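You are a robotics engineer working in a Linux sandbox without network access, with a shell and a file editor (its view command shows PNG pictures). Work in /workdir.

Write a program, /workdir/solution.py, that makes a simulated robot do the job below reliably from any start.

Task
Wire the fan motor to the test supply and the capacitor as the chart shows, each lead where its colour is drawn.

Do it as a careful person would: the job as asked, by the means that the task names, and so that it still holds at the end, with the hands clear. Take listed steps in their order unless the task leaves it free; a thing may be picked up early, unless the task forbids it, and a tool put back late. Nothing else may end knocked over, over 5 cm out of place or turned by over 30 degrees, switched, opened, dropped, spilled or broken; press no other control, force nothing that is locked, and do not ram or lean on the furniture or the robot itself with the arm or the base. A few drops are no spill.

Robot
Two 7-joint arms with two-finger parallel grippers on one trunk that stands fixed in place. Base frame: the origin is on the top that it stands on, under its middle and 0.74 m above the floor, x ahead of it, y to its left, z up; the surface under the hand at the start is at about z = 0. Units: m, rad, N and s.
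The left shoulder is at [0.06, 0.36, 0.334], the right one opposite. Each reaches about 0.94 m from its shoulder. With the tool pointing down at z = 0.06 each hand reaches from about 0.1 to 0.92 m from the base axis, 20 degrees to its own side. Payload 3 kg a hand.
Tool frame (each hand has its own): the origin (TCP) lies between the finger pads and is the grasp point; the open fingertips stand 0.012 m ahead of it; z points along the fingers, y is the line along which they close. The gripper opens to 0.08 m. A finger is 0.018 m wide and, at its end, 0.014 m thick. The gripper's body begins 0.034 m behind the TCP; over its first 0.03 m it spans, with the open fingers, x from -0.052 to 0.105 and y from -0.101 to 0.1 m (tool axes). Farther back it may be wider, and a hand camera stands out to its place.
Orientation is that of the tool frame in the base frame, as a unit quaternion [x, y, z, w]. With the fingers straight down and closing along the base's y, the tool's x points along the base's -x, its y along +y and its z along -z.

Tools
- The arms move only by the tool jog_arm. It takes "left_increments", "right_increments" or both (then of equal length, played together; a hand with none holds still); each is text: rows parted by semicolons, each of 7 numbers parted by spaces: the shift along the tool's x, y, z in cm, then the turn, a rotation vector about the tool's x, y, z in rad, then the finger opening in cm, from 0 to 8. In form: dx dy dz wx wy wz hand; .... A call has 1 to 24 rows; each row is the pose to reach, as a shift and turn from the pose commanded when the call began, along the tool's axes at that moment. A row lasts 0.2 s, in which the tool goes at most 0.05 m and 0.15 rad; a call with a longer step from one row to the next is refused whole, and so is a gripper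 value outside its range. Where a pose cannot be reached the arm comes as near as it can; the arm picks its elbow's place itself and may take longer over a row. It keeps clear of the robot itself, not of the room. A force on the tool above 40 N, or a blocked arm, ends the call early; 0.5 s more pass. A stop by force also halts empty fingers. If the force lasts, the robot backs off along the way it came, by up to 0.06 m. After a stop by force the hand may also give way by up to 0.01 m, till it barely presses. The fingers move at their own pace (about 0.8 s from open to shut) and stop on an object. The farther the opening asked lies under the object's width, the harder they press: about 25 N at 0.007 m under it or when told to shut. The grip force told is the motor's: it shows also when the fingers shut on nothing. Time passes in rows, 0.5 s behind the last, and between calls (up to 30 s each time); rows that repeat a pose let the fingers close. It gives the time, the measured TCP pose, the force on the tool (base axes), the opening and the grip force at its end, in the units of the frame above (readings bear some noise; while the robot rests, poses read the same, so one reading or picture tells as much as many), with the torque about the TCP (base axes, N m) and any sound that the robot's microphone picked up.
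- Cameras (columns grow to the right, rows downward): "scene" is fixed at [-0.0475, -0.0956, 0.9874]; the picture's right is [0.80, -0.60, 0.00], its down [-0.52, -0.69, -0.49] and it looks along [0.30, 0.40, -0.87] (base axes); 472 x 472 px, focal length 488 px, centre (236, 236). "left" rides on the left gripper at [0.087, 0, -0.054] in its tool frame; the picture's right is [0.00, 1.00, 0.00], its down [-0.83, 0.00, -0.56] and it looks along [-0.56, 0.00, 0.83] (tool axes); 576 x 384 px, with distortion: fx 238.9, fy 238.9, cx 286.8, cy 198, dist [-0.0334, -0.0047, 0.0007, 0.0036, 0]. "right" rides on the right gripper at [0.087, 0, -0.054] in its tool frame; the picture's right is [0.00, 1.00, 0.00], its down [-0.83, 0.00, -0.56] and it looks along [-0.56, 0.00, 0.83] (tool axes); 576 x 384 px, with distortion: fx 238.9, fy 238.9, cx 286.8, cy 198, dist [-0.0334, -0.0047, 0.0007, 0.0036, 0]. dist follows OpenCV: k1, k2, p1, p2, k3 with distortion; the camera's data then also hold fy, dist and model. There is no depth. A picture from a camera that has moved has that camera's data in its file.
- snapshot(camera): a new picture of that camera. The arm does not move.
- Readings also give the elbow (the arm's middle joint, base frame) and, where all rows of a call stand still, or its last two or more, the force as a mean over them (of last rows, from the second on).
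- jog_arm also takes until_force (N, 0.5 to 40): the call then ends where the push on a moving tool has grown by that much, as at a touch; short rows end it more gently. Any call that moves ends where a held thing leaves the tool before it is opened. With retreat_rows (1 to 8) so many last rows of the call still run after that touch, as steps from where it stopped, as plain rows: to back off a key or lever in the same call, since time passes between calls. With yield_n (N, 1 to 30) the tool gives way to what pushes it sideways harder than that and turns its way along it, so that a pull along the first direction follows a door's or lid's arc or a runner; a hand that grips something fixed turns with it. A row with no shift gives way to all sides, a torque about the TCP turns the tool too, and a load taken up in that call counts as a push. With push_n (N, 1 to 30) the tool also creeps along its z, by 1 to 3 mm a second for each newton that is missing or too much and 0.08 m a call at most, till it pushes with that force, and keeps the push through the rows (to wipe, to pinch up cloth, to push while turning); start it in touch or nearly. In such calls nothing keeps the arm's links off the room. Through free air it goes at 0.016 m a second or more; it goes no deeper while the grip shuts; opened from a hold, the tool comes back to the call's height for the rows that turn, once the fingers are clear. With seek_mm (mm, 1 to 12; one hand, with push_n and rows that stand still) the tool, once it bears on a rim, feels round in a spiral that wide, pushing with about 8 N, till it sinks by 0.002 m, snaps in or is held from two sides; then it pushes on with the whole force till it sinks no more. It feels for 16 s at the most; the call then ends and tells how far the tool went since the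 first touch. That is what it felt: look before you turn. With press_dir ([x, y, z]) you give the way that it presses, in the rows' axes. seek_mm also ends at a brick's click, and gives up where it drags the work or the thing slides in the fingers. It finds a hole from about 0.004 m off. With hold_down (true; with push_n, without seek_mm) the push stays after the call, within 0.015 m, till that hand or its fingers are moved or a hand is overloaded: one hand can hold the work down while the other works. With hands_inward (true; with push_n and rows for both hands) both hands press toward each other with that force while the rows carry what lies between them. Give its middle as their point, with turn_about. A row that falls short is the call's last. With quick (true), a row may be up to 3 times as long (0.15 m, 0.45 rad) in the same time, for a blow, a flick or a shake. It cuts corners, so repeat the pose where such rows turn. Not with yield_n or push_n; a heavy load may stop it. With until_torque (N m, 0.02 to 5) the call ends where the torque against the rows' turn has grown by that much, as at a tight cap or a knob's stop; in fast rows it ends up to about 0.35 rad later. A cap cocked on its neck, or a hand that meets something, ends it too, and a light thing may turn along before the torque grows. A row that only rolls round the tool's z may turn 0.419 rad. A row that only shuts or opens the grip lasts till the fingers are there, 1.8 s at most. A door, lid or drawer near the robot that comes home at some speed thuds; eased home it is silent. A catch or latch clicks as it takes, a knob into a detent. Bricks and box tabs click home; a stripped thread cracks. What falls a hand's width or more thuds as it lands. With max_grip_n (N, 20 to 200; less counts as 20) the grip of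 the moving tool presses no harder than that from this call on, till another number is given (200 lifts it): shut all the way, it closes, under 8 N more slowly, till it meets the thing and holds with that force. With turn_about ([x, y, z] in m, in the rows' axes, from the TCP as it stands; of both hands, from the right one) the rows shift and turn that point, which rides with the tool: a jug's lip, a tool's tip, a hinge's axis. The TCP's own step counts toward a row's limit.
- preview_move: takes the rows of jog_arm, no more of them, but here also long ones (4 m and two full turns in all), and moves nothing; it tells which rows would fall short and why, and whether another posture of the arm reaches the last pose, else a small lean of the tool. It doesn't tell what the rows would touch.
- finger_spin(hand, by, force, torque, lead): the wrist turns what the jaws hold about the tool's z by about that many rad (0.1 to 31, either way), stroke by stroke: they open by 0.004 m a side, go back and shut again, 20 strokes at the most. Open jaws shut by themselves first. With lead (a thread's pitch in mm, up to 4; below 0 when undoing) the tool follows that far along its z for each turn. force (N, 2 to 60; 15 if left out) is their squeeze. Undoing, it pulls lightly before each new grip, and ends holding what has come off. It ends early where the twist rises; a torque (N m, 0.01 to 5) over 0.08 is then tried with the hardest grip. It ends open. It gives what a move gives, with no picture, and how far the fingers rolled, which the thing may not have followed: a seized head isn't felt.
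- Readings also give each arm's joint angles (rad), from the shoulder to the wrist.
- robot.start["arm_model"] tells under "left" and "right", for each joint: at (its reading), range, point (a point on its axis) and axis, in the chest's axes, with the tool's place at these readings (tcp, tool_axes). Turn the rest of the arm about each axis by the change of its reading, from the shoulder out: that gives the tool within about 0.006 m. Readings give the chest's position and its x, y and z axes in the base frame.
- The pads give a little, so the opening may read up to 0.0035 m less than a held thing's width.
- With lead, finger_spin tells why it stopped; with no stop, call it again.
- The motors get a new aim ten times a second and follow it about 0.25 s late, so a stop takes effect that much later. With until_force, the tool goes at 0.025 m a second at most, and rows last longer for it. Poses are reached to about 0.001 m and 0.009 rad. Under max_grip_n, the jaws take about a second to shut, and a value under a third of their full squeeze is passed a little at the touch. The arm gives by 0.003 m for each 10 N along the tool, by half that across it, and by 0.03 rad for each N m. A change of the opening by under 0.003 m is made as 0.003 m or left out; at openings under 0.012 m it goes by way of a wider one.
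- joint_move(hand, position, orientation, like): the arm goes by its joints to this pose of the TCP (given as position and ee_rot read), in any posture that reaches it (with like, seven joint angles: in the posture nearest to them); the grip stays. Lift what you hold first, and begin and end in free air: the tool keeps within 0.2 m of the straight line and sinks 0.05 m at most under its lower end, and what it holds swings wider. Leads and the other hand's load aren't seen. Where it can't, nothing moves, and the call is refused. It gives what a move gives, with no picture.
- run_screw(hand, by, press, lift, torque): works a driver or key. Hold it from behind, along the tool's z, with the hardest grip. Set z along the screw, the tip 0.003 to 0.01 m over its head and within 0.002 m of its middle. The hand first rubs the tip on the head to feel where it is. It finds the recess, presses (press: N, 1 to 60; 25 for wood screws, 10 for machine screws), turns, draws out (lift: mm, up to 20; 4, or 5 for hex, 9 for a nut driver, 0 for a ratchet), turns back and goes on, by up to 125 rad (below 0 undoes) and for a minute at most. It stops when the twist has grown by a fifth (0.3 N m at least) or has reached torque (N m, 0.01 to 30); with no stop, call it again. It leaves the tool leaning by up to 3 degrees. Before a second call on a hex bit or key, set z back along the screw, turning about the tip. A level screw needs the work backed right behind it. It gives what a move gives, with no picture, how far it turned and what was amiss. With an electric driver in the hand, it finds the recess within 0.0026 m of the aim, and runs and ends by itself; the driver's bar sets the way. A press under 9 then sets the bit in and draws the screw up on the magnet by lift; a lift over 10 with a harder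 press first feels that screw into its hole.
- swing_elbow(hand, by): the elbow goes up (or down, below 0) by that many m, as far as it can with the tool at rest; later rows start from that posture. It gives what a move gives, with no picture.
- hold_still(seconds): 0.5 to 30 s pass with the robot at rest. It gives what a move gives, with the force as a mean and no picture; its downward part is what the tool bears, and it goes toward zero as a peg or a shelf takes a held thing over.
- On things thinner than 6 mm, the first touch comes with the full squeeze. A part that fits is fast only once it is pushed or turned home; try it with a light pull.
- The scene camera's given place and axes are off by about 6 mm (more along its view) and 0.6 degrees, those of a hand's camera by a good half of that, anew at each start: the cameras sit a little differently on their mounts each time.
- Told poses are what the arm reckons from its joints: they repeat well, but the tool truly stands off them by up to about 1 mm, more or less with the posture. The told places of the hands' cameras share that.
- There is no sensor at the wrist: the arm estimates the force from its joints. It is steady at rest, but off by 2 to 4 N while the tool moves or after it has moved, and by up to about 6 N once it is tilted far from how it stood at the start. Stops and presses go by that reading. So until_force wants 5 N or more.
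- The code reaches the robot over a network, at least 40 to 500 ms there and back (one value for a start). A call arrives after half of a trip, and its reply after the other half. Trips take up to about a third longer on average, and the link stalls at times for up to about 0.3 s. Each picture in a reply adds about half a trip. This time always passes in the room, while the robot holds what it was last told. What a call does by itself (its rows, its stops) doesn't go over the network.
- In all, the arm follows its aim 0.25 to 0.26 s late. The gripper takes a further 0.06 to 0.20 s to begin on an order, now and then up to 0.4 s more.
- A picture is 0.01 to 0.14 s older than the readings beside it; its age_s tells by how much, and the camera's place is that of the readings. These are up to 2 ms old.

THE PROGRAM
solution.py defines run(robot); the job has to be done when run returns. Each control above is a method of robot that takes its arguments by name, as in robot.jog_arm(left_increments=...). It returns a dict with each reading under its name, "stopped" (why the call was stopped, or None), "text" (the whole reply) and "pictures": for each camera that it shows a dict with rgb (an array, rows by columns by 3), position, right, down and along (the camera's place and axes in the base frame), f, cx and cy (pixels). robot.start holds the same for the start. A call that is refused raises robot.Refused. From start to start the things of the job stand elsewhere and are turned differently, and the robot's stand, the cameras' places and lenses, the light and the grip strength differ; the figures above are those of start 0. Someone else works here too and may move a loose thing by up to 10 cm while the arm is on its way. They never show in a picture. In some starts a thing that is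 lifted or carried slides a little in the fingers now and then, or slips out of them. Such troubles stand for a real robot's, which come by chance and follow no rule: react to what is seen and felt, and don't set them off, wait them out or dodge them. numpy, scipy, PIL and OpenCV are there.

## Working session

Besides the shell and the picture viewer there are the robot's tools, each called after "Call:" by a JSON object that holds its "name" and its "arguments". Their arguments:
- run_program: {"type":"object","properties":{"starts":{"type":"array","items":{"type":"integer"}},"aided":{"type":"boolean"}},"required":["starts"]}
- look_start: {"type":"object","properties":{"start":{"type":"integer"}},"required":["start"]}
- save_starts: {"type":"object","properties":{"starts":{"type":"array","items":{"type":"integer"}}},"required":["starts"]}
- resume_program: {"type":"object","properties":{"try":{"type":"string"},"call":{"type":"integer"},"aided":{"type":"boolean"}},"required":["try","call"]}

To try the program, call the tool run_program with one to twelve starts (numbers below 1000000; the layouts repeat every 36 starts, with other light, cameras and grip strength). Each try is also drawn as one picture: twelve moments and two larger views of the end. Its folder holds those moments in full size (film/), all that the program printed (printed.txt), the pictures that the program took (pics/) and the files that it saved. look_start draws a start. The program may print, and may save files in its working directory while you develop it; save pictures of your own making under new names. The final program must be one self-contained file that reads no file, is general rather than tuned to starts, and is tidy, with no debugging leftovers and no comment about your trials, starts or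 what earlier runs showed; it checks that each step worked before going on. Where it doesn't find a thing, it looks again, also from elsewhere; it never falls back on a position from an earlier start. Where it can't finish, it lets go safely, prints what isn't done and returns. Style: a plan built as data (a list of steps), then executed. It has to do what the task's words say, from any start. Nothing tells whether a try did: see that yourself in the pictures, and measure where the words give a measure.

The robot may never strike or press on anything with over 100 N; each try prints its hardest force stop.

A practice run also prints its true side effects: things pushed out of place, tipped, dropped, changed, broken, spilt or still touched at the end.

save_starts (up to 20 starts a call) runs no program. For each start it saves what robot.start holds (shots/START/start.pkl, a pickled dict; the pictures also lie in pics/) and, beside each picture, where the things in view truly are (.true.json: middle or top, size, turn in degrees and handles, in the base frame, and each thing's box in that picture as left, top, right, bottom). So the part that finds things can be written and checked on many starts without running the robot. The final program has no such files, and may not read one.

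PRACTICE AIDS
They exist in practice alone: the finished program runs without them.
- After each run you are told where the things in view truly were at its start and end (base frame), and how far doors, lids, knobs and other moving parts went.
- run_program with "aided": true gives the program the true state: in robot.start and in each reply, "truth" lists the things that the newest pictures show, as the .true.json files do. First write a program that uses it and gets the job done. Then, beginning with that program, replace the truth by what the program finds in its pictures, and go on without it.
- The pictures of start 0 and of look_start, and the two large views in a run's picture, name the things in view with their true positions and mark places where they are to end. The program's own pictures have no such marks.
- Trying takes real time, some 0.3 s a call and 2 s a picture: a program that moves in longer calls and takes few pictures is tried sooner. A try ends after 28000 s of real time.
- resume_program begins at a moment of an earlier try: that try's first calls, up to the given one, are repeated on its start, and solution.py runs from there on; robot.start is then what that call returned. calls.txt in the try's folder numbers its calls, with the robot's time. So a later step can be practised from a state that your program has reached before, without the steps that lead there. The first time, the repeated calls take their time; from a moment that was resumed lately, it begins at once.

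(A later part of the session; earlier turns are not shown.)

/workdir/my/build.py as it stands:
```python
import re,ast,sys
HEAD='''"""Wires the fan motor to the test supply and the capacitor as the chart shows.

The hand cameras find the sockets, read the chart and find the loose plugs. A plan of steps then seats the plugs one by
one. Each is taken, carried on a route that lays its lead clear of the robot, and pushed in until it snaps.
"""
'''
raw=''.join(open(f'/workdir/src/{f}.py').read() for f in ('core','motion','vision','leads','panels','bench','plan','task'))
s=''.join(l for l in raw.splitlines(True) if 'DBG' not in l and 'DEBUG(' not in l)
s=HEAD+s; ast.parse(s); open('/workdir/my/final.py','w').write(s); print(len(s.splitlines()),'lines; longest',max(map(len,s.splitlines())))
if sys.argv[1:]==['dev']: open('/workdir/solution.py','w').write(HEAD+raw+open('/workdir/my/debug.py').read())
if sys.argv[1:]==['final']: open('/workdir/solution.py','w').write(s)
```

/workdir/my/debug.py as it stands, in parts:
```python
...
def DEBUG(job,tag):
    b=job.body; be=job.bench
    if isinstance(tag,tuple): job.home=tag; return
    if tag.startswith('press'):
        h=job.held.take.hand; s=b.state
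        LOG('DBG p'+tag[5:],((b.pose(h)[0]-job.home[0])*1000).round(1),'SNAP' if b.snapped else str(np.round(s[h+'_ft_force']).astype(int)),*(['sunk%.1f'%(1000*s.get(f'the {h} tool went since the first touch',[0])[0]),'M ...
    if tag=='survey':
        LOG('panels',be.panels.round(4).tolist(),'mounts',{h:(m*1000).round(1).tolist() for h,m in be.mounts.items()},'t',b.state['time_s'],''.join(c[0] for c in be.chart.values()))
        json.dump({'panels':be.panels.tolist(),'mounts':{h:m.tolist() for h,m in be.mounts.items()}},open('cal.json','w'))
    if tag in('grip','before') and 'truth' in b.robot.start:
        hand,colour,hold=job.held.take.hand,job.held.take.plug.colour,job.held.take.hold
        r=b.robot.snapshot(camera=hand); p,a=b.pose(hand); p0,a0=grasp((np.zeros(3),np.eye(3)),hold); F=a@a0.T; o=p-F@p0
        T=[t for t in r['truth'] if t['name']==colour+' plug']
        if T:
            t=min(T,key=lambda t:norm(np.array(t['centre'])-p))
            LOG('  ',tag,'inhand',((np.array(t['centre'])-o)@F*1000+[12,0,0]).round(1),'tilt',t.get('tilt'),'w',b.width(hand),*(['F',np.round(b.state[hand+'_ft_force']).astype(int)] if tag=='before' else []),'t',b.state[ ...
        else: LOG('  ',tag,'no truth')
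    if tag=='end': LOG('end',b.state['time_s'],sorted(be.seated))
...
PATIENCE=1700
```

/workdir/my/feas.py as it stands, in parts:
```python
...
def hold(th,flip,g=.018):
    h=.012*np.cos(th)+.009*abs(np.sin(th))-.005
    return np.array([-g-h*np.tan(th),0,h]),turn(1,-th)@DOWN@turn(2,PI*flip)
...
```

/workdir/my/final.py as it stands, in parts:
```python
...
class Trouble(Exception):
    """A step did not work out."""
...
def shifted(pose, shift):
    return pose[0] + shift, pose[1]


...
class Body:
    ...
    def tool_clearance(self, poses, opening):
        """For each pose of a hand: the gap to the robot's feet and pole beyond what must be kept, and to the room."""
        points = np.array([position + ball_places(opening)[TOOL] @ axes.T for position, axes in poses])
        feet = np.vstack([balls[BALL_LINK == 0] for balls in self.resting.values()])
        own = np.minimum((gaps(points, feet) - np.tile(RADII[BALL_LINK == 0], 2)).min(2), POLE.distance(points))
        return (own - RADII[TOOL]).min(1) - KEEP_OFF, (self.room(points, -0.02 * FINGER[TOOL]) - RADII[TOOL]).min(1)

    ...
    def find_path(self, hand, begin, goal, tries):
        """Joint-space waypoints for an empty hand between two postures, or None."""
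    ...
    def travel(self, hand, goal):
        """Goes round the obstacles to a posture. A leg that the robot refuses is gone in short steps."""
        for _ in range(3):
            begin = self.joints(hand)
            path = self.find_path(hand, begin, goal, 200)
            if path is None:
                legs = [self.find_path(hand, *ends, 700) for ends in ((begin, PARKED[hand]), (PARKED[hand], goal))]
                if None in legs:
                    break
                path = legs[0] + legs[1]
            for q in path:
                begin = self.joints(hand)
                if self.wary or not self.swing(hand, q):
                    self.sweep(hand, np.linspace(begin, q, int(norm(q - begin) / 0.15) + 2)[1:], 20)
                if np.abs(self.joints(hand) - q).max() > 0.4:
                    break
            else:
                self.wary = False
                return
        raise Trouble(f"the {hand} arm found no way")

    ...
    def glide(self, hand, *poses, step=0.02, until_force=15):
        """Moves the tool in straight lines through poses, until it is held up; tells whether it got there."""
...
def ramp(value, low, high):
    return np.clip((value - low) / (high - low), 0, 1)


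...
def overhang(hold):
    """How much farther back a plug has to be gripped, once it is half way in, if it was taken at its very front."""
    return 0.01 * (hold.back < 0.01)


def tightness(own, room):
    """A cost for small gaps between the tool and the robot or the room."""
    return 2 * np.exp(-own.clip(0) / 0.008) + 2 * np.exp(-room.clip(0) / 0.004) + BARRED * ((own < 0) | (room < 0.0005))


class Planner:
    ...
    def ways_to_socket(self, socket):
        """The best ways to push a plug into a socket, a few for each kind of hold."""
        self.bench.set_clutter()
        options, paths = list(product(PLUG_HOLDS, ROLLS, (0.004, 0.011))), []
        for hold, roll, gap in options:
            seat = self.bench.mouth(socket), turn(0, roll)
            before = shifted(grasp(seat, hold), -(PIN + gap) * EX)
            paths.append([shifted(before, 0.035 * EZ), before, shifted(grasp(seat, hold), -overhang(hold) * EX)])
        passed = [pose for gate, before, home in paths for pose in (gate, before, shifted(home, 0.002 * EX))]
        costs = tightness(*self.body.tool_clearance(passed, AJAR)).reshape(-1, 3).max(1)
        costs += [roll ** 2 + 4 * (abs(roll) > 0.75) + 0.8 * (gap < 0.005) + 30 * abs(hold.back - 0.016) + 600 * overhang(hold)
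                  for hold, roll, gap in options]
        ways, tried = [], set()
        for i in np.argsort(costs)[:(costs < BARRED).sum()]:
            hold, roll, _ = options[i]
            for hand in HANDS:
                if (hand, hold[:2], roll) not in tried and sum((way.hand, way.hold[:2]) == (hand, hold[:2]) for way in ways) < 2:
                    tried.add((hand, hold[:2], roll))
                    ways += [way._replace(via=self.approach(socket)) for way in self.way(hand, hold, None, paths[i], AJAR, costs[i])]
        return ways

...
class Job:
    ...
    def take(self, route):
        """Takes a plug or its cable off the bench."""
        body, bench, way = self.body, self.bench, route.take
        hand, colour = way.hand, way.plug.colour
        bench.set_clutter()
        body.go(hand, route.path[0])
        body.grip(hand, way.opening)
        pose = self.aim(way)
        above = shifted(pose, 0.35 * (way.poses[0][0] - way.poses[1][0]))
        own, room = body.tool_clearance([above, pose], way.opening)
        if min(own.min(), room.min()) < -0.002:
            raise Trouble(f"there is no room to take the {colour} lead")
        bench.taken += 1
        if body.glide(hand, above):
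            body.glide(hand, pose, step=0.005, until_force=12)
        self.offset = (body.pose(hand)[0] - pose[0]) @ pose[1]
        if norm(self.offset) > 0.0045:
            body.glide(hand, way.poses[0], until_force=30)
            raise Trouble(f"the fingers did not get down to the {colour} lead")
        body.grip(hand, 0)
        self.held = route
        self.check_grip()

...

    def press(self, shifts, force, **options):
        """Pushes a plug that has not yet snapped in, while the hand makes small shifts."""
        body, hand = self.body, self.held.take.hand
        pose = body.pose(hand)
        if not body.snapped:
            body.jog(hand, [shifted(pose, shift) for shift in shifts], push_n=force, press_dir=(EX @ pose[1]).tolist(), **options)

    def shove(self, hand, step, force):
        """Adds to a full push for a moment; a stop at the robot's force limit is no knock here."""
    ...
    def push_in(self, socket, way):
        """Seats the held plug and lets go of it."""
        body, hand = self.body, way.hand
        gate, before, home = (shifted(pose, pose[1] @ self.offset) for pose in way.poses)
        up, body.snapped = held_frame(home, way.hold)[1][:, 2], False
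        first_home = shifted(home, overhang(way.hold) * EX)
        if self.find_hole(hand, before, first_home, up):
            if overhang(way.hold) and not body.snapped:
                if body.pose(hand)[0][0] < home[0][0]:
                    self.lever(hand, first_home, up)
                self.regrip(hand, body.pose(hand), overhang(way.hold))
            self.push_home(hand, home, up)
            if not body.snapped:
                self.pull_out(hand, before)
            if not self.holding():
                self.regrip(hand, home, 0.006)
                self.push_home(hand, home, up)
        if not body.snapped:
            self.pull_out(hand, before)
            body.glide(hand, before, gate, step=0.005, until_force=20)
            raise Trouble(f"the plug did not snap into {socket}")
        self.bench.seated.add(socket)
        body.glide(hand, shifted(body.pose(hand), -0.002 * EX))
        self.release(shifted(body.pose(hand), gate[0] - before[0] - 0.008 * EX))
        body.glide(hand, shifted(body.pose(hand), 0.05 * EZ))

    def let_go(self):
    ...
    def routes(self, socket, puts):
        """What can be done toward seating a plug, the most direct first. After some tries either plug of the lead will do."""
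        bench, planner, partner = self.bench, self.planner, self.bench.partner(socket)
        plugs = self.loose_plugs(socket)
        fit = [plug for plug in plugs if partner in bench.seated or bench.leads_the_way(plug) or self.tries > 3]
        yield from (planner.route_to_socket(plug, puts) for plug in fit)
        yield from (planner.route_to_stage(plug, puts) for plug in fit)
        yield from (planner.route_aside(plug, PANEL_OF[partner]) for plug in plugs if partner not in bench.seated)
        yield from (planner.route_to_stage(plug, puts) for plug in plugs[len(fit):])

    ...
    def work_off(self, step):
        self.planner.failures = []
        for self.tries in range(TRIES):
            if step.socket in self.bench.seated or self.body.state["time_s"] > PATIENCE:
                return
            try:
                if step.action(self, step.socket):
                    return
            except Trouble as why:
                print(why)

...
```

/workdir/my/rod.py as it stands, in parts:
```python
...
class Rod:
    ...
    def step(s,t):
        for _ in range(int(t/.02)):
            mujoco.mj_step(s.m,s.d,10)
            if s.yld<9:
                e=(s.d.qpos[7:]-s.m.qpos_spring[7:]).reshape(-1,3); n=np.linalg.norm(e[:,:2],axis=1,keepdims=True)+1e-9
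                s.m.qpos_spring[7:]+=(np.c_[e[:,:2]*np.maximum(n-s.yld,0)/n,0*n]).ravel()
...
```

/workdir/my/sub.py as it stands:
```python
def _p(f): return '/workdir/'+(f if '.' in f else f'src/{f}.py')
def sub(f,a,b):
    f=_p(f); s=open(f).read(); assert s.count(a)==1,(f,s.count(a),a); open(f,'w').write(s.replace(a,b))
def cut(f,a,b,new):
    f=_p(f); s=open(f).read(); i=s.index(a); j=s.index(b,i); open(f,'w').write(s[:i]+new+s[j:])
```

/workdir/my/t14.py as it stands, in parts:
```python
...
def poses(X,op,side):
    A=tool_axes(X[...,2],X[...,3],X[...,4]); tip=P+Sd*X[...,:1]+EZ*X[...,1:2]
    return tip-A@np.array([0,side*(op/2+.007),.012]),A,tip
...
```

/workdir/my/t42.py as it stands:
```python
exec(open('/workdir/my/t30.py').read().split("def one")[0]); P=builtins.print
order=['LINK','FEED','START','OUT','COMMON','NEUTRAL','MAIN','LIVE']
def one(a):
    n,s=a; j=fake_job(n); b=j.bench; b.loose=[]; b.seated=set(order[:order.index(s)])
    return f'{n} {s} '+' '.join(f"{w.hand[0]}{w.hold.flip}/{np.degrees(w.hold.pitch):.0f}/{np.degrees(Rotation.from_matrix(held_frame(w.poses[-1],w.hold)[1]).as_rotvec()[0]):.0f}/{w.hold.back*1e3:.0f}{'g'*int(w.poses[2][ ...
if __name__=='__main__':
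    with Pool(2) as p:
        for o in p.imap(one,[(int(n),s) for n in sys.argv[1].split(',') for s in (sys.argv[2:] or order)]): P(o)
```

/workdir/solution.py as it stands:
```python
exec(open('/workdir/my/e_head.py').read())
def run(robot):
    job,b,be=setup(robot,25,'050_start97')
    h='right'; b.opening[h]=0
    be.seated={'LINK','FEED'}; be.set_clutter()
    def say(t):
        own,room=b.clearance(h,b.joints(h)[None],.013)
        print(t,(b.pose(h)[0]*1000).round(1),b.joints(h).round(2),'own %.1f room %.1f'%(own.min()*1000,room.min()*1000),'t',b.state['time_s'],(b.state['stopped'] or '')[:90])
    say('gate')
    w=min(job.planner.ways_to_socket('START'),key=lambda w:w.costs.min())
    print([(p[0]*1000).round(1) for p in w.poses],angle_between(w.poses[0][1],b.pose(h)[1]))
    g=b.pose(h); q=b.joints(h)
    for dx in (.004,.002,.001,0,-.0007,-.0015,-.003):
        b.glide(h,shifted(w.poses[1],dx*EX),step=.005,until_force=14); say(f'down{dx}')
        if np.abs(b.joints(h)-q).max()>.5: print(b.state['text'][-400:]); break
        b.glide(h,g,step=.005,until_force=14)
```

```bash
cd /workdir && export OMP_NUM_THREADS=1 && grep -c "there is no way" runs/04[349]_*/log.txt runs/050_*/log.txt | grep -v ":0"; cat > /tmp/ed.py <<'EOF'
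exec(open('/workdir/my/sub.py').read())
sub('task','''    def press(self, shifts, force, **options):
        """Pushes a plug that has not yet snapped in, while the hand makes small shifts."""
        body, hand = self.body, self.held.take.hand
        pose = body.pose(hand)
        if not body.snapped:
            body.jog(hand, [shifted(pose, shift) for shift in shifts], push_n=force, press_dir=(EX @ pose[1]).tolist(), **options)
            DEBUG(self, f"press{force}")
''','''    def bear(self, shifts, force, **options):
        """Pushes the held plug toward the panel, while the hand makes small shifts."""
        body, hand = self.body, self.held.take.hand
        pose = body.pose(hand)
        body.jog(hand, [shifted(pose, shift) for shift in shifts], push_n=force, press_dir=(EX @ pose[1]).tolist(), **options)
        DEBUG(self, f"press{force}")

    def press(self, shifts, force, **options):
        """Pushes only a plug that has not yet snapped in."""
        if not self.body.snapped:
            self.bear(shifts, force, **options)
''')
sub('task','''        self.bench.seated.add(socket)
        body.glide(hand, shifted(body.pose(hand), -0.002 * EX))
''','''        self.bench.seated.add(socket)
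        self.bear(STILL[:6], 18)
        body.glide(hand, shifted(body.pose(hand), -0.0015 * EX))
        DEBUG(self, "pressE")
''')
sub('motion','self.find_path(hand, *ends, 700)','self.find_path(hand, *ends, 4000)')
sub('plan','product(PLUG_HOLDS, ROLLS, (0.004, 0.011))','product(PLUG_HOLDS, ROLLS, (0.004, 0.0075, 0.011))')
sub('plan','''        costs = tightness(*self.body.tool_clearance(passed, AJAR)).reshape(-1, 3).max(1)
        costs += [roll ** 2 + 4 * (abs(roll) > 0.75) + 0.8 * (gap < 0.005) + 30 * abs(hold.back - 0.016) + 600 * overhang(hold)
''','''        own, room = self.body.tool_clearance(passed, AJAR)
        costs = (tightness(own, room) + 2 * ramp(own, 0.005, 0.002)).reshape(-1, 3).max(1)
        costs += [roll ** 2 + 4 * (abs(roll) > 0.75) + 110 * (0.011 - gap) + 30 * abs(hold.back - 0.016) + 600 * overhang(hold)
''')
sub('task','''            bench.taken += 1
            raise Trouble(f"there is no way to take''','''            bench.taken += 1
            self.tries += 2
            raise Trouble(f"there is no way to take''')
sub('task','''        self.planner.failures = []
        for self.tries in range(TRIES):
            if step.socket in self.bench.seated or self.body.state["time_s"] > PATIENCE:
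                return
            try:
''','''        self.planner.failures, self.tries = [], 0
        while self.tries < TRIES and step.socket not in self.bench.seated and self.body.state["time_s"] < PATIENCE:
            self.tries += 1
            try:
''')
sub('task','self.tries > 3]','self.tries > 4]')
sub('my/debug.py',"'SNAP' if b.snapped else str(np.round(s[h+'_ft_force']).astype(int))","'SNAP'*b.snapped+str(np.round(s[h+'_ft_force']).astype(int))")
sub('my/t42.py',"""{'g'*int(w.poses[2][0][0]-w.poses[1][0][0]<.025)}:{w.costs.min():.1f}""","""g{(w.poses[2][0][0]-w.poses[1][0][0]+overhang(w.hold)-PIN)*1e3:.0f}o{j.body.tool_clearance(w.poses,AJAR)[0].min()*1e3:.0f}:{w.costs.min():.1f}""")
sub('my/t42.py',"[:60]","[:14]")
EOF
python /tmp/ed.py && python my/t42.py 2,3,10,32,4 LINK FEED START OUT MAIN
```

```text
runs/044_start26/log.txt:7
runs/049_start46/log.txt:24
runs/049_start52/log.txt:1
runs/049_start68/log.txt:16
2 LINK l1/20/-30/24g4o5:4.8 l1/20/-25/20g4o5:5.1 r1/0/20/24g4o4:7.1 r1/0/25/24g4o3:7.5 l1/0/30/24g4o2:9.8 l1/35/-40/3g4o6:11.4 r1/11/40/3g4o7:15.6
2 FEED l0/10/10/24g11o39:0.9 l0/18/10/20g11o30:1.6 r0/25/25/20g11o43:1.7 r0/31/25/16g11o38:1.8 r1/35/20/16g11o24:1.8 l0/5/15/24g11o49:1.9 r0/18/25/24g11o46:2.0 r0/18/30/24g11o52:2.1 l0/10/0/24g11o26:2.1 r1/35/15/16g11o17:2.2 r0/31/20/16g11o30:2.2 r0/10/10/24g11o39:2.5 r1/20/40/16g11o69:2.6 r0/5/15/24g11o49:2.6
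2 START r1/0/40/16g7o6:4.4 l1/0/-15/24g4o5:5.3 l1/0/-10/24g4o4:5.9 r1/6/40/12g4o6:7.1 r1/0/20/24g4o2:7.7 r1/6/20/16g4o1:8.6 r1/11/25/3g4o7:12.5 r1/11/20/3g4o7:12.6
2 OUT l0/10/10/20g11o68:1.1 l0/18/0/16g11o47:1.2 r1/11/20/20g11o78:1.5 r1/20/20/20g11o71:1.5 l0/5/10/24g11o69:1.5 r1/11/25/24g11o82:1.6 r1/6/20/24g11o80:1.7 r1/20/25/20g11o77:1.7 l1/11/25/24g11o82:1.7 l0/25/0/16g11o39:1.7 l1/6/25/24g11o85:1.7 r1/6/25/24g11o85:1.7 r1/35/15/16g11o50:1.9 l1/20/25/20g11o77:1.9
2 MAIN l0/5/-10/24g11o14:2.0 l0/10/-15/16g11o18:2.1 l0/5/-15/24g11o19:2.2 l0/10/-10/16g11o13:3.6 l0/18/-15/12g11o13:5.7 l1/20/-15/12g11o10:6.9
3 LINK l0/10/-15/20g11o25:1.0 l0/18/-20/20g11o18:1.1 l0/25/-25/16g11o17:1.1 l0/5/-10/24g11o24:1.2 l0/5/-15/24g11o29:1.4 l0/25/-30/16g11o24:1.6 l0/31/-30/16g11o15:1.7 l0/31/-25/12g11o10:1.7 l1/20/-20/20g11o15:2.0 l0/10/-10/20g11o20:2.0 l0/0/-10/24g11o27:2.2 l1/35/-30/12g11o11:2.3 l0/18/-15/16g11o15:2.5 l1/35/-25/12g7o6:3.5
3 FEED l0/10/15/20g11o19:1.3 l0/5/15/24g11o21:1.5 r0/25/30/16g11o16:1.8 l0/10/10/20g11o14:1.9 l0/5/10/24g11o16:1.9 r0/18/30/24g11o21:2.1 r0/5/15/24g11o21:2.2 r0/31/30/16g11o9:2.2 r1/20/40/16g11o36:2.4 l0/18/20/16g11o17:2.4 r0/10/15/20g11o19:2.5 r1/35/40/16g11o18:2.5 r0/5/10/24g11o16:2.7 r0/31/40/20g11o11:2.8
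3 START l1/0/-15/24g11o22:2.6 l1/0/-10/24g11o19:2.8 l1/6/-10/20g11o16:4.6 r1/0/25/24g4o5:5.5 r1/0/20/24g4o7:5.9 r1/6/20/16g4o7:6.8 l1/11/-15/24g11o6:7.6
3 OUT l0/10/10/20g11o36:0.8 l0/5/10/24g11o39:1.1 l0/10/15/20g11o42:1.2 l1/11/15/16g11o44:1.4 r1/20/25/20g11o41:1.5 r1/11/20/20g11o45:1.5 r1/20/20/20g11o36:1.5 r1/11/25/24g11o47:1.6 r0/18/30/20g11o48:1.6 l0/18/10/16g11o26:1.6 r0/25/25/20g11o36:1.6 r1/6/20/24g11o47:1.7 r0/31/25/16g11o30:1.7 r1/35/25/16g11o25:1.7
3 MAIN l0/10/-10/20g11o41:1.1 l0/18/-10/16g11o31:1.4 l0/25/-15/16g11o29:1.6 l0/18/-15/16g11o39:1.6 l0/5/-10/24g11o43:1.6 l1/20/-15/16g11o36:1.6 l0/10/-15/16g11o49:1.8 l0/31/-15/16g11o20:1.8 l1/20/-10/16g11o28:1.8 l0/5/0/24g11o33:1.9 l1/35/-15/16g11o15:2.4 l0/25/-10/16g11o21:2.7 l0/31/-10/16g11o13:3.4 l1/35/-10/16g11o8:3.6
10 LINK l0/10/-10/20g11o11:1.1 l0/18/-15/16g11o13:1.1 l0/10/-15/20g11o17:1.3 l0/5/-10/24g11o12:1.3 l1/35/-40/16g11o35:1.7 l1/20/-15/16g11o11:1.7 l0/31/-40/24g11o35:1.7 l0/18/-20/16g11o19:1.8 l0/25/-20/16g11o14:1.8 l0/5/-15/24g11o18:1.8 l0/31/-20/16g11o10:2.1 l0/0/-10/24g11o16:2.3 l1/20/-20/24g11o14:2.3 l0/25/-30/16g11o28:2.8
10 FEED r1/11/46/3g4o1:18.5
10 START l0/0/-15/24g4o1:7.0 l1/0/-15/24g4o1:7.5 l0/10/-15/3g7o5:9.5 l0/10/-10/3g4o2:12.8 l1/11/-10/3g4o1:14.2
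10 OUT r0/10/40/16g4o5:3.5 r1/11/40/12g7o5:3.6 r1/6/40/16g7o6:3.7 r0/5/40/20g4o6:3.8 r1/0/40/24g4o6:4.0 r0/0/40/24g4o6:4.5 r0/18/40/12g4o1:6.4 l1/11/40/12g7o5:7.1 l1/0/40/24g4o6:7.7 l1/6/40/16g7o6:7.7 r0/10/46/12g11o9:7.8 r1/11/46/12g11o8:7.8 l0/5/40/20g4o6:8.0 r1/6/46/16g11o9:8.2
10 MAIN l0/10/0/20g11o30:1.0 l0/25/-10/16g11o37:1.1 l1/20/-10/16g11o39:1.1 l0/31/-10/16g11o33:1.1 l0/18/-10/16g11o41:1.2 l1/35/-10/16g11o31:1.4 l0/10/-10/20g11o44:1.4 l0/5/0/24g11o33:1.5 l1/35/0/16g11o17:1.7 l0/31/0/16g11o19:1.8 l0/5/-10/24g11o45:1.9 l0/18/0/16g11o26:2.1 l0/25/0/16g11o21:2.3 l1/20/0/16g11o24:2.3
32 LINK l0/10/-25/16g4o0:7.0 l0/10/-20/3g4o7:10.1 l0/18/-25/3g4o3:11.9 l0/25/-30/3g4o0:13.6
32 FEED r1/20/40/12g4o6:4.0 r1/11/46/16g11o12:7.4 l1/11/46/16g11o12:8.3 r1/20/46/12g11o8:9.4 l1/20/46/12g11o8:10.2 l0/10/20/3g4o3:11.7 r0/18/30/3g4o3:11.9 r0/31/40/3g4o1:13.8
32 START 
32 OUT r1/11/30/20g11o20:1.8 r1/6/30/24g11o21:1.9 r1/11/25/20g11o14:1.9 r0/10/30/20g11o21:1.9 r0/5/30/24g11o21:2.0 r1/6/25/24g11o15:2.0 r1/20/25/16g11o10:2.2 r0/18/25/16g11o11:2.4 l0/5/40/24g11o34:2.4 r0/18/30/16g11o18:2.5 l1/6/40/24g11o33:2.5 r1/0/25/24g11o18:2.5 r0/10/25/20g11o15:2.5 r1/0/20/24g11o13:2.5
32 MAIN l0/10/-10/16g11o6:2.1 l0/10/-15/16g11o11:2.3 l0/18/-15/12g11o7:2.6 l0/5/-15/24g11o10:2.7 l0/5/-10/24g7o7:2.7 l1/20/-15/12g11o6:3.4 l0/25/-15/12g4o6:3.5 l0/18/-10/12g4o5:3.7 l1/20/-10/12g4o2:6.6 l0/31/-15/3g4o3:11.3 l0/25/-10/3g4o2:13.6
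4 LINK 
4 FEED l0/5/10/24g11o6:2.2 l0/5/15/24g11o12:2.2 r0/18/25/16g11o19:2.4 l0/10/15/20g11o11:2.9 r0/25/25/16g11o14:3.1 r1/35/25/12g11o9:3.5 r0/18/20/16g11o13:3.6 r0/31/25/16g11o10:3.7 r0/31/20/12g11o5:3.9 l0/10/20/20g11o17:4.5 r0/10/20/20g11o17:5.0 r0/5/10/24g11o6:5.2 r1/35/20/12g4o5:5.3 l0/18/10/12g7o5:5.3
4 START 
4 OUT r1/6/20/24g11o50:1.7 r1/11/20/20g11o50:1.7 l0/5/10/24g11o38:1.9 r1/6/25/24g11o56:1.9 l1/6/30/24g11o63:2.0 r0/5/25/24g11o56:2.1 r1/20/15/16g11o39:2.2 r0/10/25/20g11o56:2.2 r0/5/30/24g11o63:2.2 r1/11/25/24g11o54:2.2 l0/18/0/16g11o19:2.2 r1/0/20/24g11o53:2.4 r1/0/25/24g11o59:2.5 l0/0/10/24g11o41:2.5
4 MAIN 
```

```bash
cd /workdir && python my/build.py dev && cp -r src bak/src_054
```

```text
1803 lines; longest 155
```

Call:
{"name": "run_program", "arguments": {"starts": [54,55,56,57,58,59,60,62,64,66,67,69]}}

```text
start 54: the program ran to its end; ended at 908 s after 314 calls; force stops 0; side effects: none; picture: runs/054_start54/film.png
truly, at the start (base frame, m): red patch lead middle [0.323, 0.886, 0.003]; red plug middle [0.328, 0.772, 0.007], turned -164.0 degrees; red plug middle [0.378, 0.786, 0.007], turned -164.0 degrees; yellow patch lead middle [0.155, 0.007, 0.003]; yellow plug middle [0.165, 0.12, 0.007], turned -18.0 degrees; yellow plug middle [0.214, 0.104, 0.007], turned -18.0 degrees; blue patch lead middle [0.393, -0.013, 0.003]; blue plug middle [0.341, 0.089, 0.007], turned 14.0 degrees; blue plug middle [0.392, 0.101, 0.007], turned 14.0 degrees
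truly, at the end (base frame, m): black patch lead middle [0.141, 0.583, 0.019]; black plug middle [0.248, 0.55, 0.042], turned -90.0 degrees; black plug middle [0.248, 0.625, 0.042], turned -90.0 degrees; red patch lead middle [0.145, 0.584, 0.023]; red plug middle [0.248, 0.51, 0.042], turned -90.0 degrees; red plug middle [0.248, 0.665, 0.042], turned -89.0 degrees; yellow patch lead middle [0.22, 0.357, 0.023]; yellow plug middle [0.248, 0.245, 0.042], turned -90.0 degrees; yellow plug middle [0.248, 0.47, 0.042], turned -90.0 degrees; blue patch lead middle [0.205, 0.315, 0.018]; blue plug middle [0.248, 0.205, 0.042], turned -91.0 degrees; blue plug middle [0.248, 0.43, 0.042], turned -90.0 degrees
All four leads are plugged in as the chart shows.

start 55: the program ran to its end; ended at 1213 s after 358 calls; force stops 1, the hardest at 40 N; side effects: none; picture: runs/054_start55/film.png
truly, at the start (base frame, m): black patch lead middle [0.202, 0.9, 0.003]; black plug middle [0.175, 0.79, 0.007], turned 180.0 degrees; black plug middle [0.227, 0.789, 0.007], turned 180.0 degrees; red patch lead middle [0.318, 0.888, 0.003]; red plug middle [0.288, 0.778, 0.007], turned 178.0 degrees; red plug middle [0.339, 0.776, 0.007], turned 178.0 degrees; yellow patch lead middle [0.119, 0.148, 0.003]; yellow plug middle [0.202, 0.226, 0.007], turned -34.0 degrees; blue patch lead middle [0.385, -0.011, 0.003]; blue plug middle [0.366, 0.102, 0.007], turned -4.0 degrees; blue plug middle [0.418, 0.098, 0.007], turned -4.0 degrees
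truly, at the end (base frame, m): black patch lead middle [0.141, 0.584, 0.019]; black plug middle [0.248, 0.55, 0.042], turned -90.0 degrees; black plug middle [0.248, 0.625, 0.042], turned -90.0 degrees; red patch lead middle [0.145, 0.584, 0.023]; red plug middle [0.248, 0.51, 0.042], turned -90.0 degrees; red plug middle [0.248, 0.665, 0.042], turned -89.0 degrees; yellow patch lead middle [0.22, 0.358, 0.023]; yellow plug middle [0.248, 0.245, 0.042], turned -90.0 degrees; yellow plug middle [0.247, 0.47, 0.042], turned -90.0 degrees; blue patch lead middle [0.212, 0.317, 0.019]; blue plug middle [0.248, 0.205, 0.042], turned -91.0 degrees; blue plug middle [0.248, 0.43, 0.042], turned -90.0 degrees
the fingers did not get down to the yellow lead
All four leads are plugged in as the chart shows.

start 56: the program ran to its end; ended at 984 s after 353 calls; force stops 0; side effects: none; picture: runs/054_start56/film.png
truly, at the start (base frame, m): black patch lead middle [0.137, 0.809, 0.003]; black plug middle [0.152, 0.696, 0.007], turned -159.0 degrees; black plug middle [0.201, 0.715, 0.007], turned -159.0 degrees; red patch lead middle [0.433, 0.878, 0.003]; red plug middle [0.348, 0.801, 0.007], turned 145.0 degrees; red plug middle [0.391, 0.772, 0.007], turned 145.0 degrees; yellow patch lead middle [0.182, 0.122, 0.003]; blue patch lead middle [0.385, -0.015, 0.003]; blue plug middle [0.35, 0.093, 0.007], turned 5.0 degrees; blue plug middle [0.402, 0.097, 0.007], turned 5.0 degrees
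truly, at the end (base frame, m): black patch lead middle [0.142, 0.584, 0.019]; black plug middle [0.248, 0.55, 0.042], turned -90.0 degrees; black plug middle [0.248, 0.625, 0.042], turned -90.0 degrees; red patch lead middle [0.145, 0.585, 0.022]; red plug middle [0.248, 0.51, 0.042], turned -90.0 degrees; red plug middle [0.248, 0.665, 0.042], turned -90.0 degrees; yellow patch lead middle [0.221, 0.358, 0.023]; yellow plug middle [0.248, 0.245, 0.042], turned -90.0 degrees; yellow plug middle [0.248, 0.47, 0.042], turned -90.0 degrees; blue patch lead middle [0.213, 0.318, 0.019]; blue plug middle [0.248, 0.205, 0.042], turned -91.0 degrees; blue plug middle [0.248, 0.43, 0.042], turned -90.0 degrees
All four leads are plugged in as the chart shows.

start 57: the program ran to its end; ended at 1016 s after 344 calls; force stops 0; side effects: none; picture: runs/054_start57/film.png
truly, at the start (base frame, m): black patch lead middle [0.102, 0.857, 0.003]; black plug middle [0.106, 0.743, 0.007], turned -165.0 degrees; black plug middle [0.156, 0.757, 0.007], turned -165.0 degrees; red patch lead middle [0.252, 0.852, 0.003]; red plug middle [0.218, 0.743, 0.007], turned 176.0 degrees; red plug middle [0.27, 0.739, 0.007], turned 176.0 degrees; yellow patch lead middle [0.157, 0.087, 0.003]; blue patch lead middle [0.387, -0.018, 0.003]; blue plug middle [0.367, 0.094, 0.007], turned -3.0 degrees; blue plug middle [0.419, 0.091, 0.007], turned -3.0 degrees
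truly, at the end (base frame, m): black patch lead middle [0.142, 0.583, 0.019]; black plug middle [0.248, 0.55, 0.042], turned -90.0 degrees; black plug middle [0.248, 0.625, 0.042], turned -90.0 degrees; red patch lead middle [0.145, 0.584, 0.022]; red plug middle [0.248, 0.51, 0.042], turned -90.0 degrees; red plug middle [0.248, 0.665, 0.042], turned -90.0 degrees; yellow patch lead middle [0.221, 0.356, 0.024]; yellow plug middle [0.248, 0.245, 0.042], turned -90.0 degrees; yellow plug middle [0.248, 0.47, 0.042], turned -90.0 degrees; blue patch lead middle [0.203, 0.313, 0.018]; blue plug middle [0.248, 0.205, 0.042], turned -91.0 degrees; blue plug middle [0.248, 0.43, 0.042], turned -90.0 degrees
All four leads are plugged in as the chart shows.

start 58: the program ran to its end; ended at 1052 s after 314 calls; force stops 0; side effects: none; picture: runs/054_start58/film.png
truly, at the start (base frame, m): black patch lead middle [0.026, 0.807, 0.003]; black plug middle [0.058, 0.698, 0.007], turned -150.0 degrees; black plug middle [0.103, 0.724, 0.007], turned -150.0 degrees; red patch lead middle [0.208, 0.847, 0.003]; red plug middle [0.178, 0.737, 0.007], turned 178.0 degrees; red plug middle [0.23, 0.736, 0.007], turned 178.0 degrees; yellow patch lead middle [0.184, 0.046, 0.003]; yellow plug middle [0.113, 0.135, 0.007], turned 25.0 degrees; yellow plug middle [0.16, 0.158, 0.007], turned 25.0 degrees; blue patch lead middle [0.425, 0.005, 0.003]; blue plug middle [0.406, 0.117, 0.007], turned -4.0 degrees; blue plug middle [0.458, 0.114, 0.007], turned -4.0 degrees
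truly, at the end (base frame, m): black patch lead middle [0.141, 0.584, 0.019]; black plug middle [0.248, 0.55, 0.042], turned -90.0 degrees; black plug middle [0.248, 0.625, 0.042], turned -90.0 degrees; red patch lead middle [0.145, 0.584, 0.022]; red plug middle [0.248, 0.51, 0.042], turned -90.0 degrees; red plug middle [0.248, 0.665, 0.042], turned -90.0 degrees; yellow patch lead middle [0.219, 0.357, 0.024]; yellow plug middle [0.248, 0.245, 0.042], turned -90.0 degrees; yellow plug middle [0.247, 0.47, 0.042], turned -90.0 degrees; blue patch lead middle [0.207, 0.315, 0.019]; blue plug middle [0.248, 0.205, 0.042], turned -91.0 degrees; blue plug middle [0.248, 0.43, 0.042], turned -90.0 degrees
All four leads are plugged in as the chart shows.

start 59: the program ran to its end; ended at 948 s after 329 calls; force stops 0; side effects: none; picture: runs/054_start59/film.png
truly, at the start (base frame, m): black patch lead middle [0.13, 0.864, 0.003]; black plug middle [0.125, 0.75, 0.007], turned -170.0 degrees; black plug middle [0.176, 0.76, 0.007], turned -170.0 degrees; red patch lead middle [0.397, 0.89, 0.003]; red plug middle [0.314, 0.812, 0.007], turned 147.0 degrees; red plug middle [0.357, 0.783, 0.007], turned 146.0 degrees; yellow plug middle [0.192, 0.071, 0.007], turned -32.0 degrees; blue patch lead middle [0.269, 0.028, 0.003]; blue plug middle [0.259, 0.141, 0.007], turned -8.0 degrees; blue plug middle [0.311, 0.134, 0.007], turned -8.0 degrees
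truly, at the end (base frame, m): black patch lead middle [0.141, 0.584, 0.019]; black plug middle [0.248, 0.55, 0.042], turned -90.0 degrees; black plug middle [0.248, 0.625, 0.042], turned -90.0 degrees; red patch lead middle [0.145, 0.585, 0.022]; red plug middle [0.248, 0.51, 0.042], turned -90.0 degrees; red plug middle [0.248, 0.665, 0.042], turned -90.0 degrees; yellow patch lead middle [0.222, 0.357, 0.021]; yellow plug middle [0.248, 0.245, 0.042], turned -90.0 degrees; yellow plug middle [0.248, 0.47, 0.042], turned -90.0 degrees; blue patch lead middle [0.207, 0.316, 0.018]; blue plug middle [0.248, 0.205, 0.042], turned -91.0 degrees; blue plug middle [0.248, 0.43, 0.042], turned -90.0 degrees
All four leads are plugged in as the chart shows.

start 60: the program ran to its end; ended at 1010 s after 338 calls; force stops 0; side effects: none; picture: runs/054_start60/film.png
truly, at the start (base frame, m): black patch lead middle [0.164, 0.845, 0.003]; black plug middle [0.146, 0.732, 0.007], turned -176.0 degrees; black plug middle [0.198, 0.736, 0.007], turned -176.0 degrees; red patch lead middle [0.428, 0.911, 0.003]; red plug middle [0.378, 0.809, 0.007], turned 167.0 degrees; red plug middle [0.428, 0.797, 0.007], turned 167.0 degrees; yellow patch lead middle [0.177, -0.004, 0.004]; yellow plug middle [0.215, 0.102, 0.008], turned -4.0 degrees; blue patch lead middle [0.213, 0.034, 0.003]; blue plug middle [0.264, 0.137, 0.007], turned -37.0 degrees; blue plug middle [0.304, 0.101, 0.007], turned -38.0 degrees
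truly, at the end (base frame, m): black patch lead middle [0.142, 0.584, 0.019]; black plug middle [0.248, 0.55, 0.042], turned -90.0 degrees; black plug middle [0.248, 0.625, 0.042], turned -90.0 degrees; red patch lead middle [0.145, 0.585, 0.023]; red plug middle [0.248, 0.51, 0.042], turned -90.0 degrees; red plug middle [0.248, 0.665, 0.042], turned -90.0 degrees; yellow patch lead middle [0.222, 0.357, 0.022]; yellow plug middle [0.248, 0.245, 0.042], turned -90.0 degrees; yellow plug middle [0.248, 0.47, 0.042], turned -90.0 degrees; blue patch lead middle [0.212, 0.319, 0.018]; blue plug middle [0.248, 0.205, 0.042], turned -91.0 degrees; blue plug middle [0.248, 0.43, 0.042], turned -90.0 degrees
All four leads are plugged in as the chart shows.

start 62: the program ran to its end; ended at 1094 s after 331 calls; force stops 0; side effects: none; picture: runs/054_start62/film.png
truly, at the start (base frame, m): black patch lead middle [0.124, 0.765, 0.003]; black plug middle [0.165, 0.658, 0.007], turned -146.0 degrees; black plug middle [0.208, 0.688, 0.007], turned -146.0 degrees; red patch lead middle [0.363, 0.914, 0.003]; red plug middle [0.319, 0.809, 0.007], turned 170.0 degrees; red plug middle [0.37, 0.801, 0.007], turned 170.0 degrees; yellow patch lead middle [0.216, 0.124, 0.003]; yellow plug middle [0.145, 0.213, 0.007], turned 25.0 degrees; yellow plug middle [0.192, 0.235, 0.007], turned 25.0 degrees; blue patch lead middle [0.375, 0.032, 0.003]; blue plug middle [0.365, 0.145, 0.007], turned -8.0 degrees; blue plug middle [0.416, 0.139, 0.007], turned -8.0 degrees
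truly, at the end (base frame, m): black patch lead middle [0.141, 0.584, 0.019]; black plug middle [0.248, 0.55, 0.042], turned -90.0 degrees; black plug middle [0.248, 0.625, 0.042], turned -90.0 degrees; red patch lead middle [0.145, 0.585, 0.022]; red plug middle [0.248, 0.51, 0.042], turned -90.0 degrees; red plug middle [0.248, 0.665, 0.042], turned -90.0 degrees; yellow patch lead middle [0.219, 0.356, 0.025]; yellow plug middle [0.248, 0.245, 0.042], turned -90.0 degrees; yellow plug middle [0.248, 0.47, 0.042], turned -90.0 degrees; blue patch lead middle [0.202, 0.315, 0.019]; blue plug middle [0.248, 0.205, 0.042], turned -91.0 degrees; blue plug middle [0.248, 0.43, 0.042], turned -90.0 degrees
All four leads are plugged in as the chart shows.

start 64: the program ran to its end; ended at 914 s after 318 calls; force stops 0; side effects: none; picture: runs/054_start64/film.png
truly, at the start (base frame, m): black patch lead middle [0.081, 0.731, 0.003]; black plug middle [0.13, 0.628, 0.007], turned -142.0 degrees; black plug middle [0.17, 0.66, 0.007], turned -142.0 degrees; red patch lead middle [0.333, 0.844, 0.003]; red plug middle [0.264, 0.754, 0.007], turned 156.0 degrees; red plug middle [0.312, 0.732, 0.007], turned 156.0 degrees; yellow patch lead middle [0.198, 0.031, 0.003]; blue patch lead middle [0.425, -0.019, 0.003]; blue plug middle [0.365, 0.077, 0.007], turned 19.0 degrees; blue plug middle [0.414, 0.094, 0.007], turned 19.0 degrees
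truly, at the end (base frame, m): black patch lead middle [0.141, 0.583, 0.019]; black plug middle [0.248, 0.55, 0.042], turned -90.0 degrees; black plug middle [0.248, 0.625, 0.042], turned -90.0 degrees; red patch lead middle [0.145, 0.585, 0.022]; red plug middle [0.248, 0.51, 0.042], turned -90.0 degrees; red plug middle [0.248, 0.665, 0.042], turned -90.0 degrees; yellow patch lead middle [0.191, 0.347, 0.023]; yellow plug middle [0.248, 0.245, 0.042], turned -90.0 degrees; yellow plug middle [0.248, 0.47, 0.042], turned -90.0 degrees; blue patch lead middle [0.213, 0.318, 0.022]; blue plug middle [0.248, 0.205, 0.042], turned -91.0 degrees; blue plug middle [0.248, 0.43, 0.042], turned -90.0 degrees
All four leads are plugged in as the chart shows.

start 66: the program ran to its end; ended at 1032 s after 366 calls; force stops 0; side effects: none; picture: runs/054_start66/film.png
truly, at the start (base frame, m): black patch lead middle [0.12, 0.757, 0.003]; black plug middle [0.138, 0.644, 0.007], turned -158.0 degrees; black plug middle [0.186, 0.664, 0.007], turned -158.0 degrees; red patch lead middle [0.231, 0.876, 0.003]; red plug middle [0.272, 0.77, 0.007], turned -146.0 degrees; red plug middle [0.315, 0.799, 0.007], turned -146.0 degrees; yellow patch lead middle [0.254, -0.013, 0.004]; yellow plug middle [0.222, 0.093, 0.007], turned 28.0 degrees; blue patch lead middle [0.339, -0.003, 0.004]; blue plug middle [0.363, 0.108, 0.007], turned 4.0 degrees
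truly, at the end (base frame, m): black patch lead middle [0.142, 0.584, 0.019]; black plug middle [0.248, 0.55, 0.042], turned -90.0 degrees; black plug middle [0.248, 0.625, 0.042], turned -90.0 degrees; red patch lead middle [0.145, 0.584, 0.022]; red plug middle [0.248, 0.51, 0.042], turned -90.0 degrees; red plug middle [0.248, 0.665, 0.042], turned -90.0 degrees; yellow patch lead middle [0.223, 0.356, 0.021]; yellow plug middle [0.248, 0.245, 0.042], turned -90.0 degrees; yellow plug middle [0.248, 0.47, 0.042], turned -90.0 degrees; blue patch lead middle [0.184, 0.32, 0.03]; blue plug middle [0.248, 0.205, 0.042], turned 92.0 degrees; blue plug middle [0.248, 0.43, 0.042], turned 90.0 degrees
All four leads are plugged in as the chart shows.

start 67: the program ran to its end; ended at 989 s after 306 calls; force stops 0; side effects: none; picture: runs/054_start67/film.png
truly, at the start (base frame, m): black patch lead middle [0.105, 0.789, 0.003]; black plug middle [0.088, 0.676, 0.007], turned -175.0 degrees; black plug middle [0.14, 0.68, 0.007], turned -175.0 degrees; red patch lead middle [0.41, 0.831, 0.003]; red plug middle [0.398, 0.718, 0.007], turned -173.0 degrees; red plug middle [0.45, 0.724, 0.007], turned -173.0 degrees; yellow patch lead middle [0.233, 0.071, 0.003]; blue patch lead middle [0.29, 0.047, 0.004]; blue plug middle [0.337, 0.15, 0.007], turned -39.0 degrees; blue plug middle [0.379, 0.119, 0.007], turned -36.0 degrees
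truly, at the end (base frame, m): black patch lead middle [0.141, 0.584, 0.019]; black plug middle [0.248, 0.55, 0.042], turned -90.0 degrees; black plug middle [0.248, 0.625, 0.042], turned -90.0 degrees; red patch lead middle [0.145, 0.585, 0.022]; red plug middle [0.248, 0.51, 0.042], turned -90.0 degrees; red plug middle [0.248, 0.665, 0.042], turned -90.0 degrees; yellow patch lead middle [0.216, 0.355, 0.026]; yellow plug middle [0.248, 0.245, 0.042], turned -90.0 degrees; yellow plug middle [0.248, 0.47, 0.042], turned -90.0 degrees; blue patch lead middle [0.204, 0.313, 0.018]; blue plug middle [0.248, 0.205, 0.042], turned -91.0 degrees; blue plug middle [0.248, 0.43, 0.042], turned -90.0 degrees
All four leads are plugged in as the chart shows.

start 69: the program ran to its end; ended at 1142 s after 379 calls; force stops 0; side effects: none; picture: runs/054_start69/film.png
truly, at the start (base frame, m): black patch lead middle [0.249, 0.868, 0.003]; black plug middle [0.179, 0.776, 0.007], turned 156.0 degrees; black plug middle [0.231, 0.757, 0.007], turned 156.0 degrees; red patch lead middle [0.227, 0.767, 0.003]; red plug middle [0.17, 0.668, 0.007], turned 163.0 degrees; red plug middle [0.22, 0.653, 0.007], turned 163.0 degrees; yellow patch lead middle [0.087, 0.127, 0.003]; yellow plug middle [0.069, 0.239, 0.007], turned -4.0 degrees; yellow plug middle [0.121, 0.236, 0.007], turned -4.0 degrees; blue patch lead middle [0.16, 0.063, 0.003]; blue plug middle [0.171, 0.176, 0.007], turned -19.0 degrees; blue plug middle [0.22, 0.16, 0.007], turned -19.0 degrees
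truly, at the end (base frame, m): black patch lead middle [0.141, 0.588, 0.019]; black plug middle [0.248, 0.55, 0.042], turned -90.0 degrees; black plug middle [0.248, 0.625, 0.042], turned -90.0 degrees; red patch lead middle [0.145, 0.584, 0.022]; red plug middle [0.248, 0.51, 0.042], turned -90.0 degrees; red plug middle [0.248, 0.665, 0.042], turned -90.0 degrees; yellow patch lead middle [0.219, 0.356, 0.023]; yellow plug middle [0.248, 0.245, 0.042], turned -90.0 degrees; yellow plug middle [0.248, 0.47, 0.042], turned -90.0 degrees; blue patch lead middle [0.199, 0.314, 0.018]; blue plug middle [0.248, 0.205, 0.042], turned -91.0 degrees; blue plug middle [0.248, 0.43, 0.042], turned -90.0 degrees
All four leads are plugged in as the chart shows.
```

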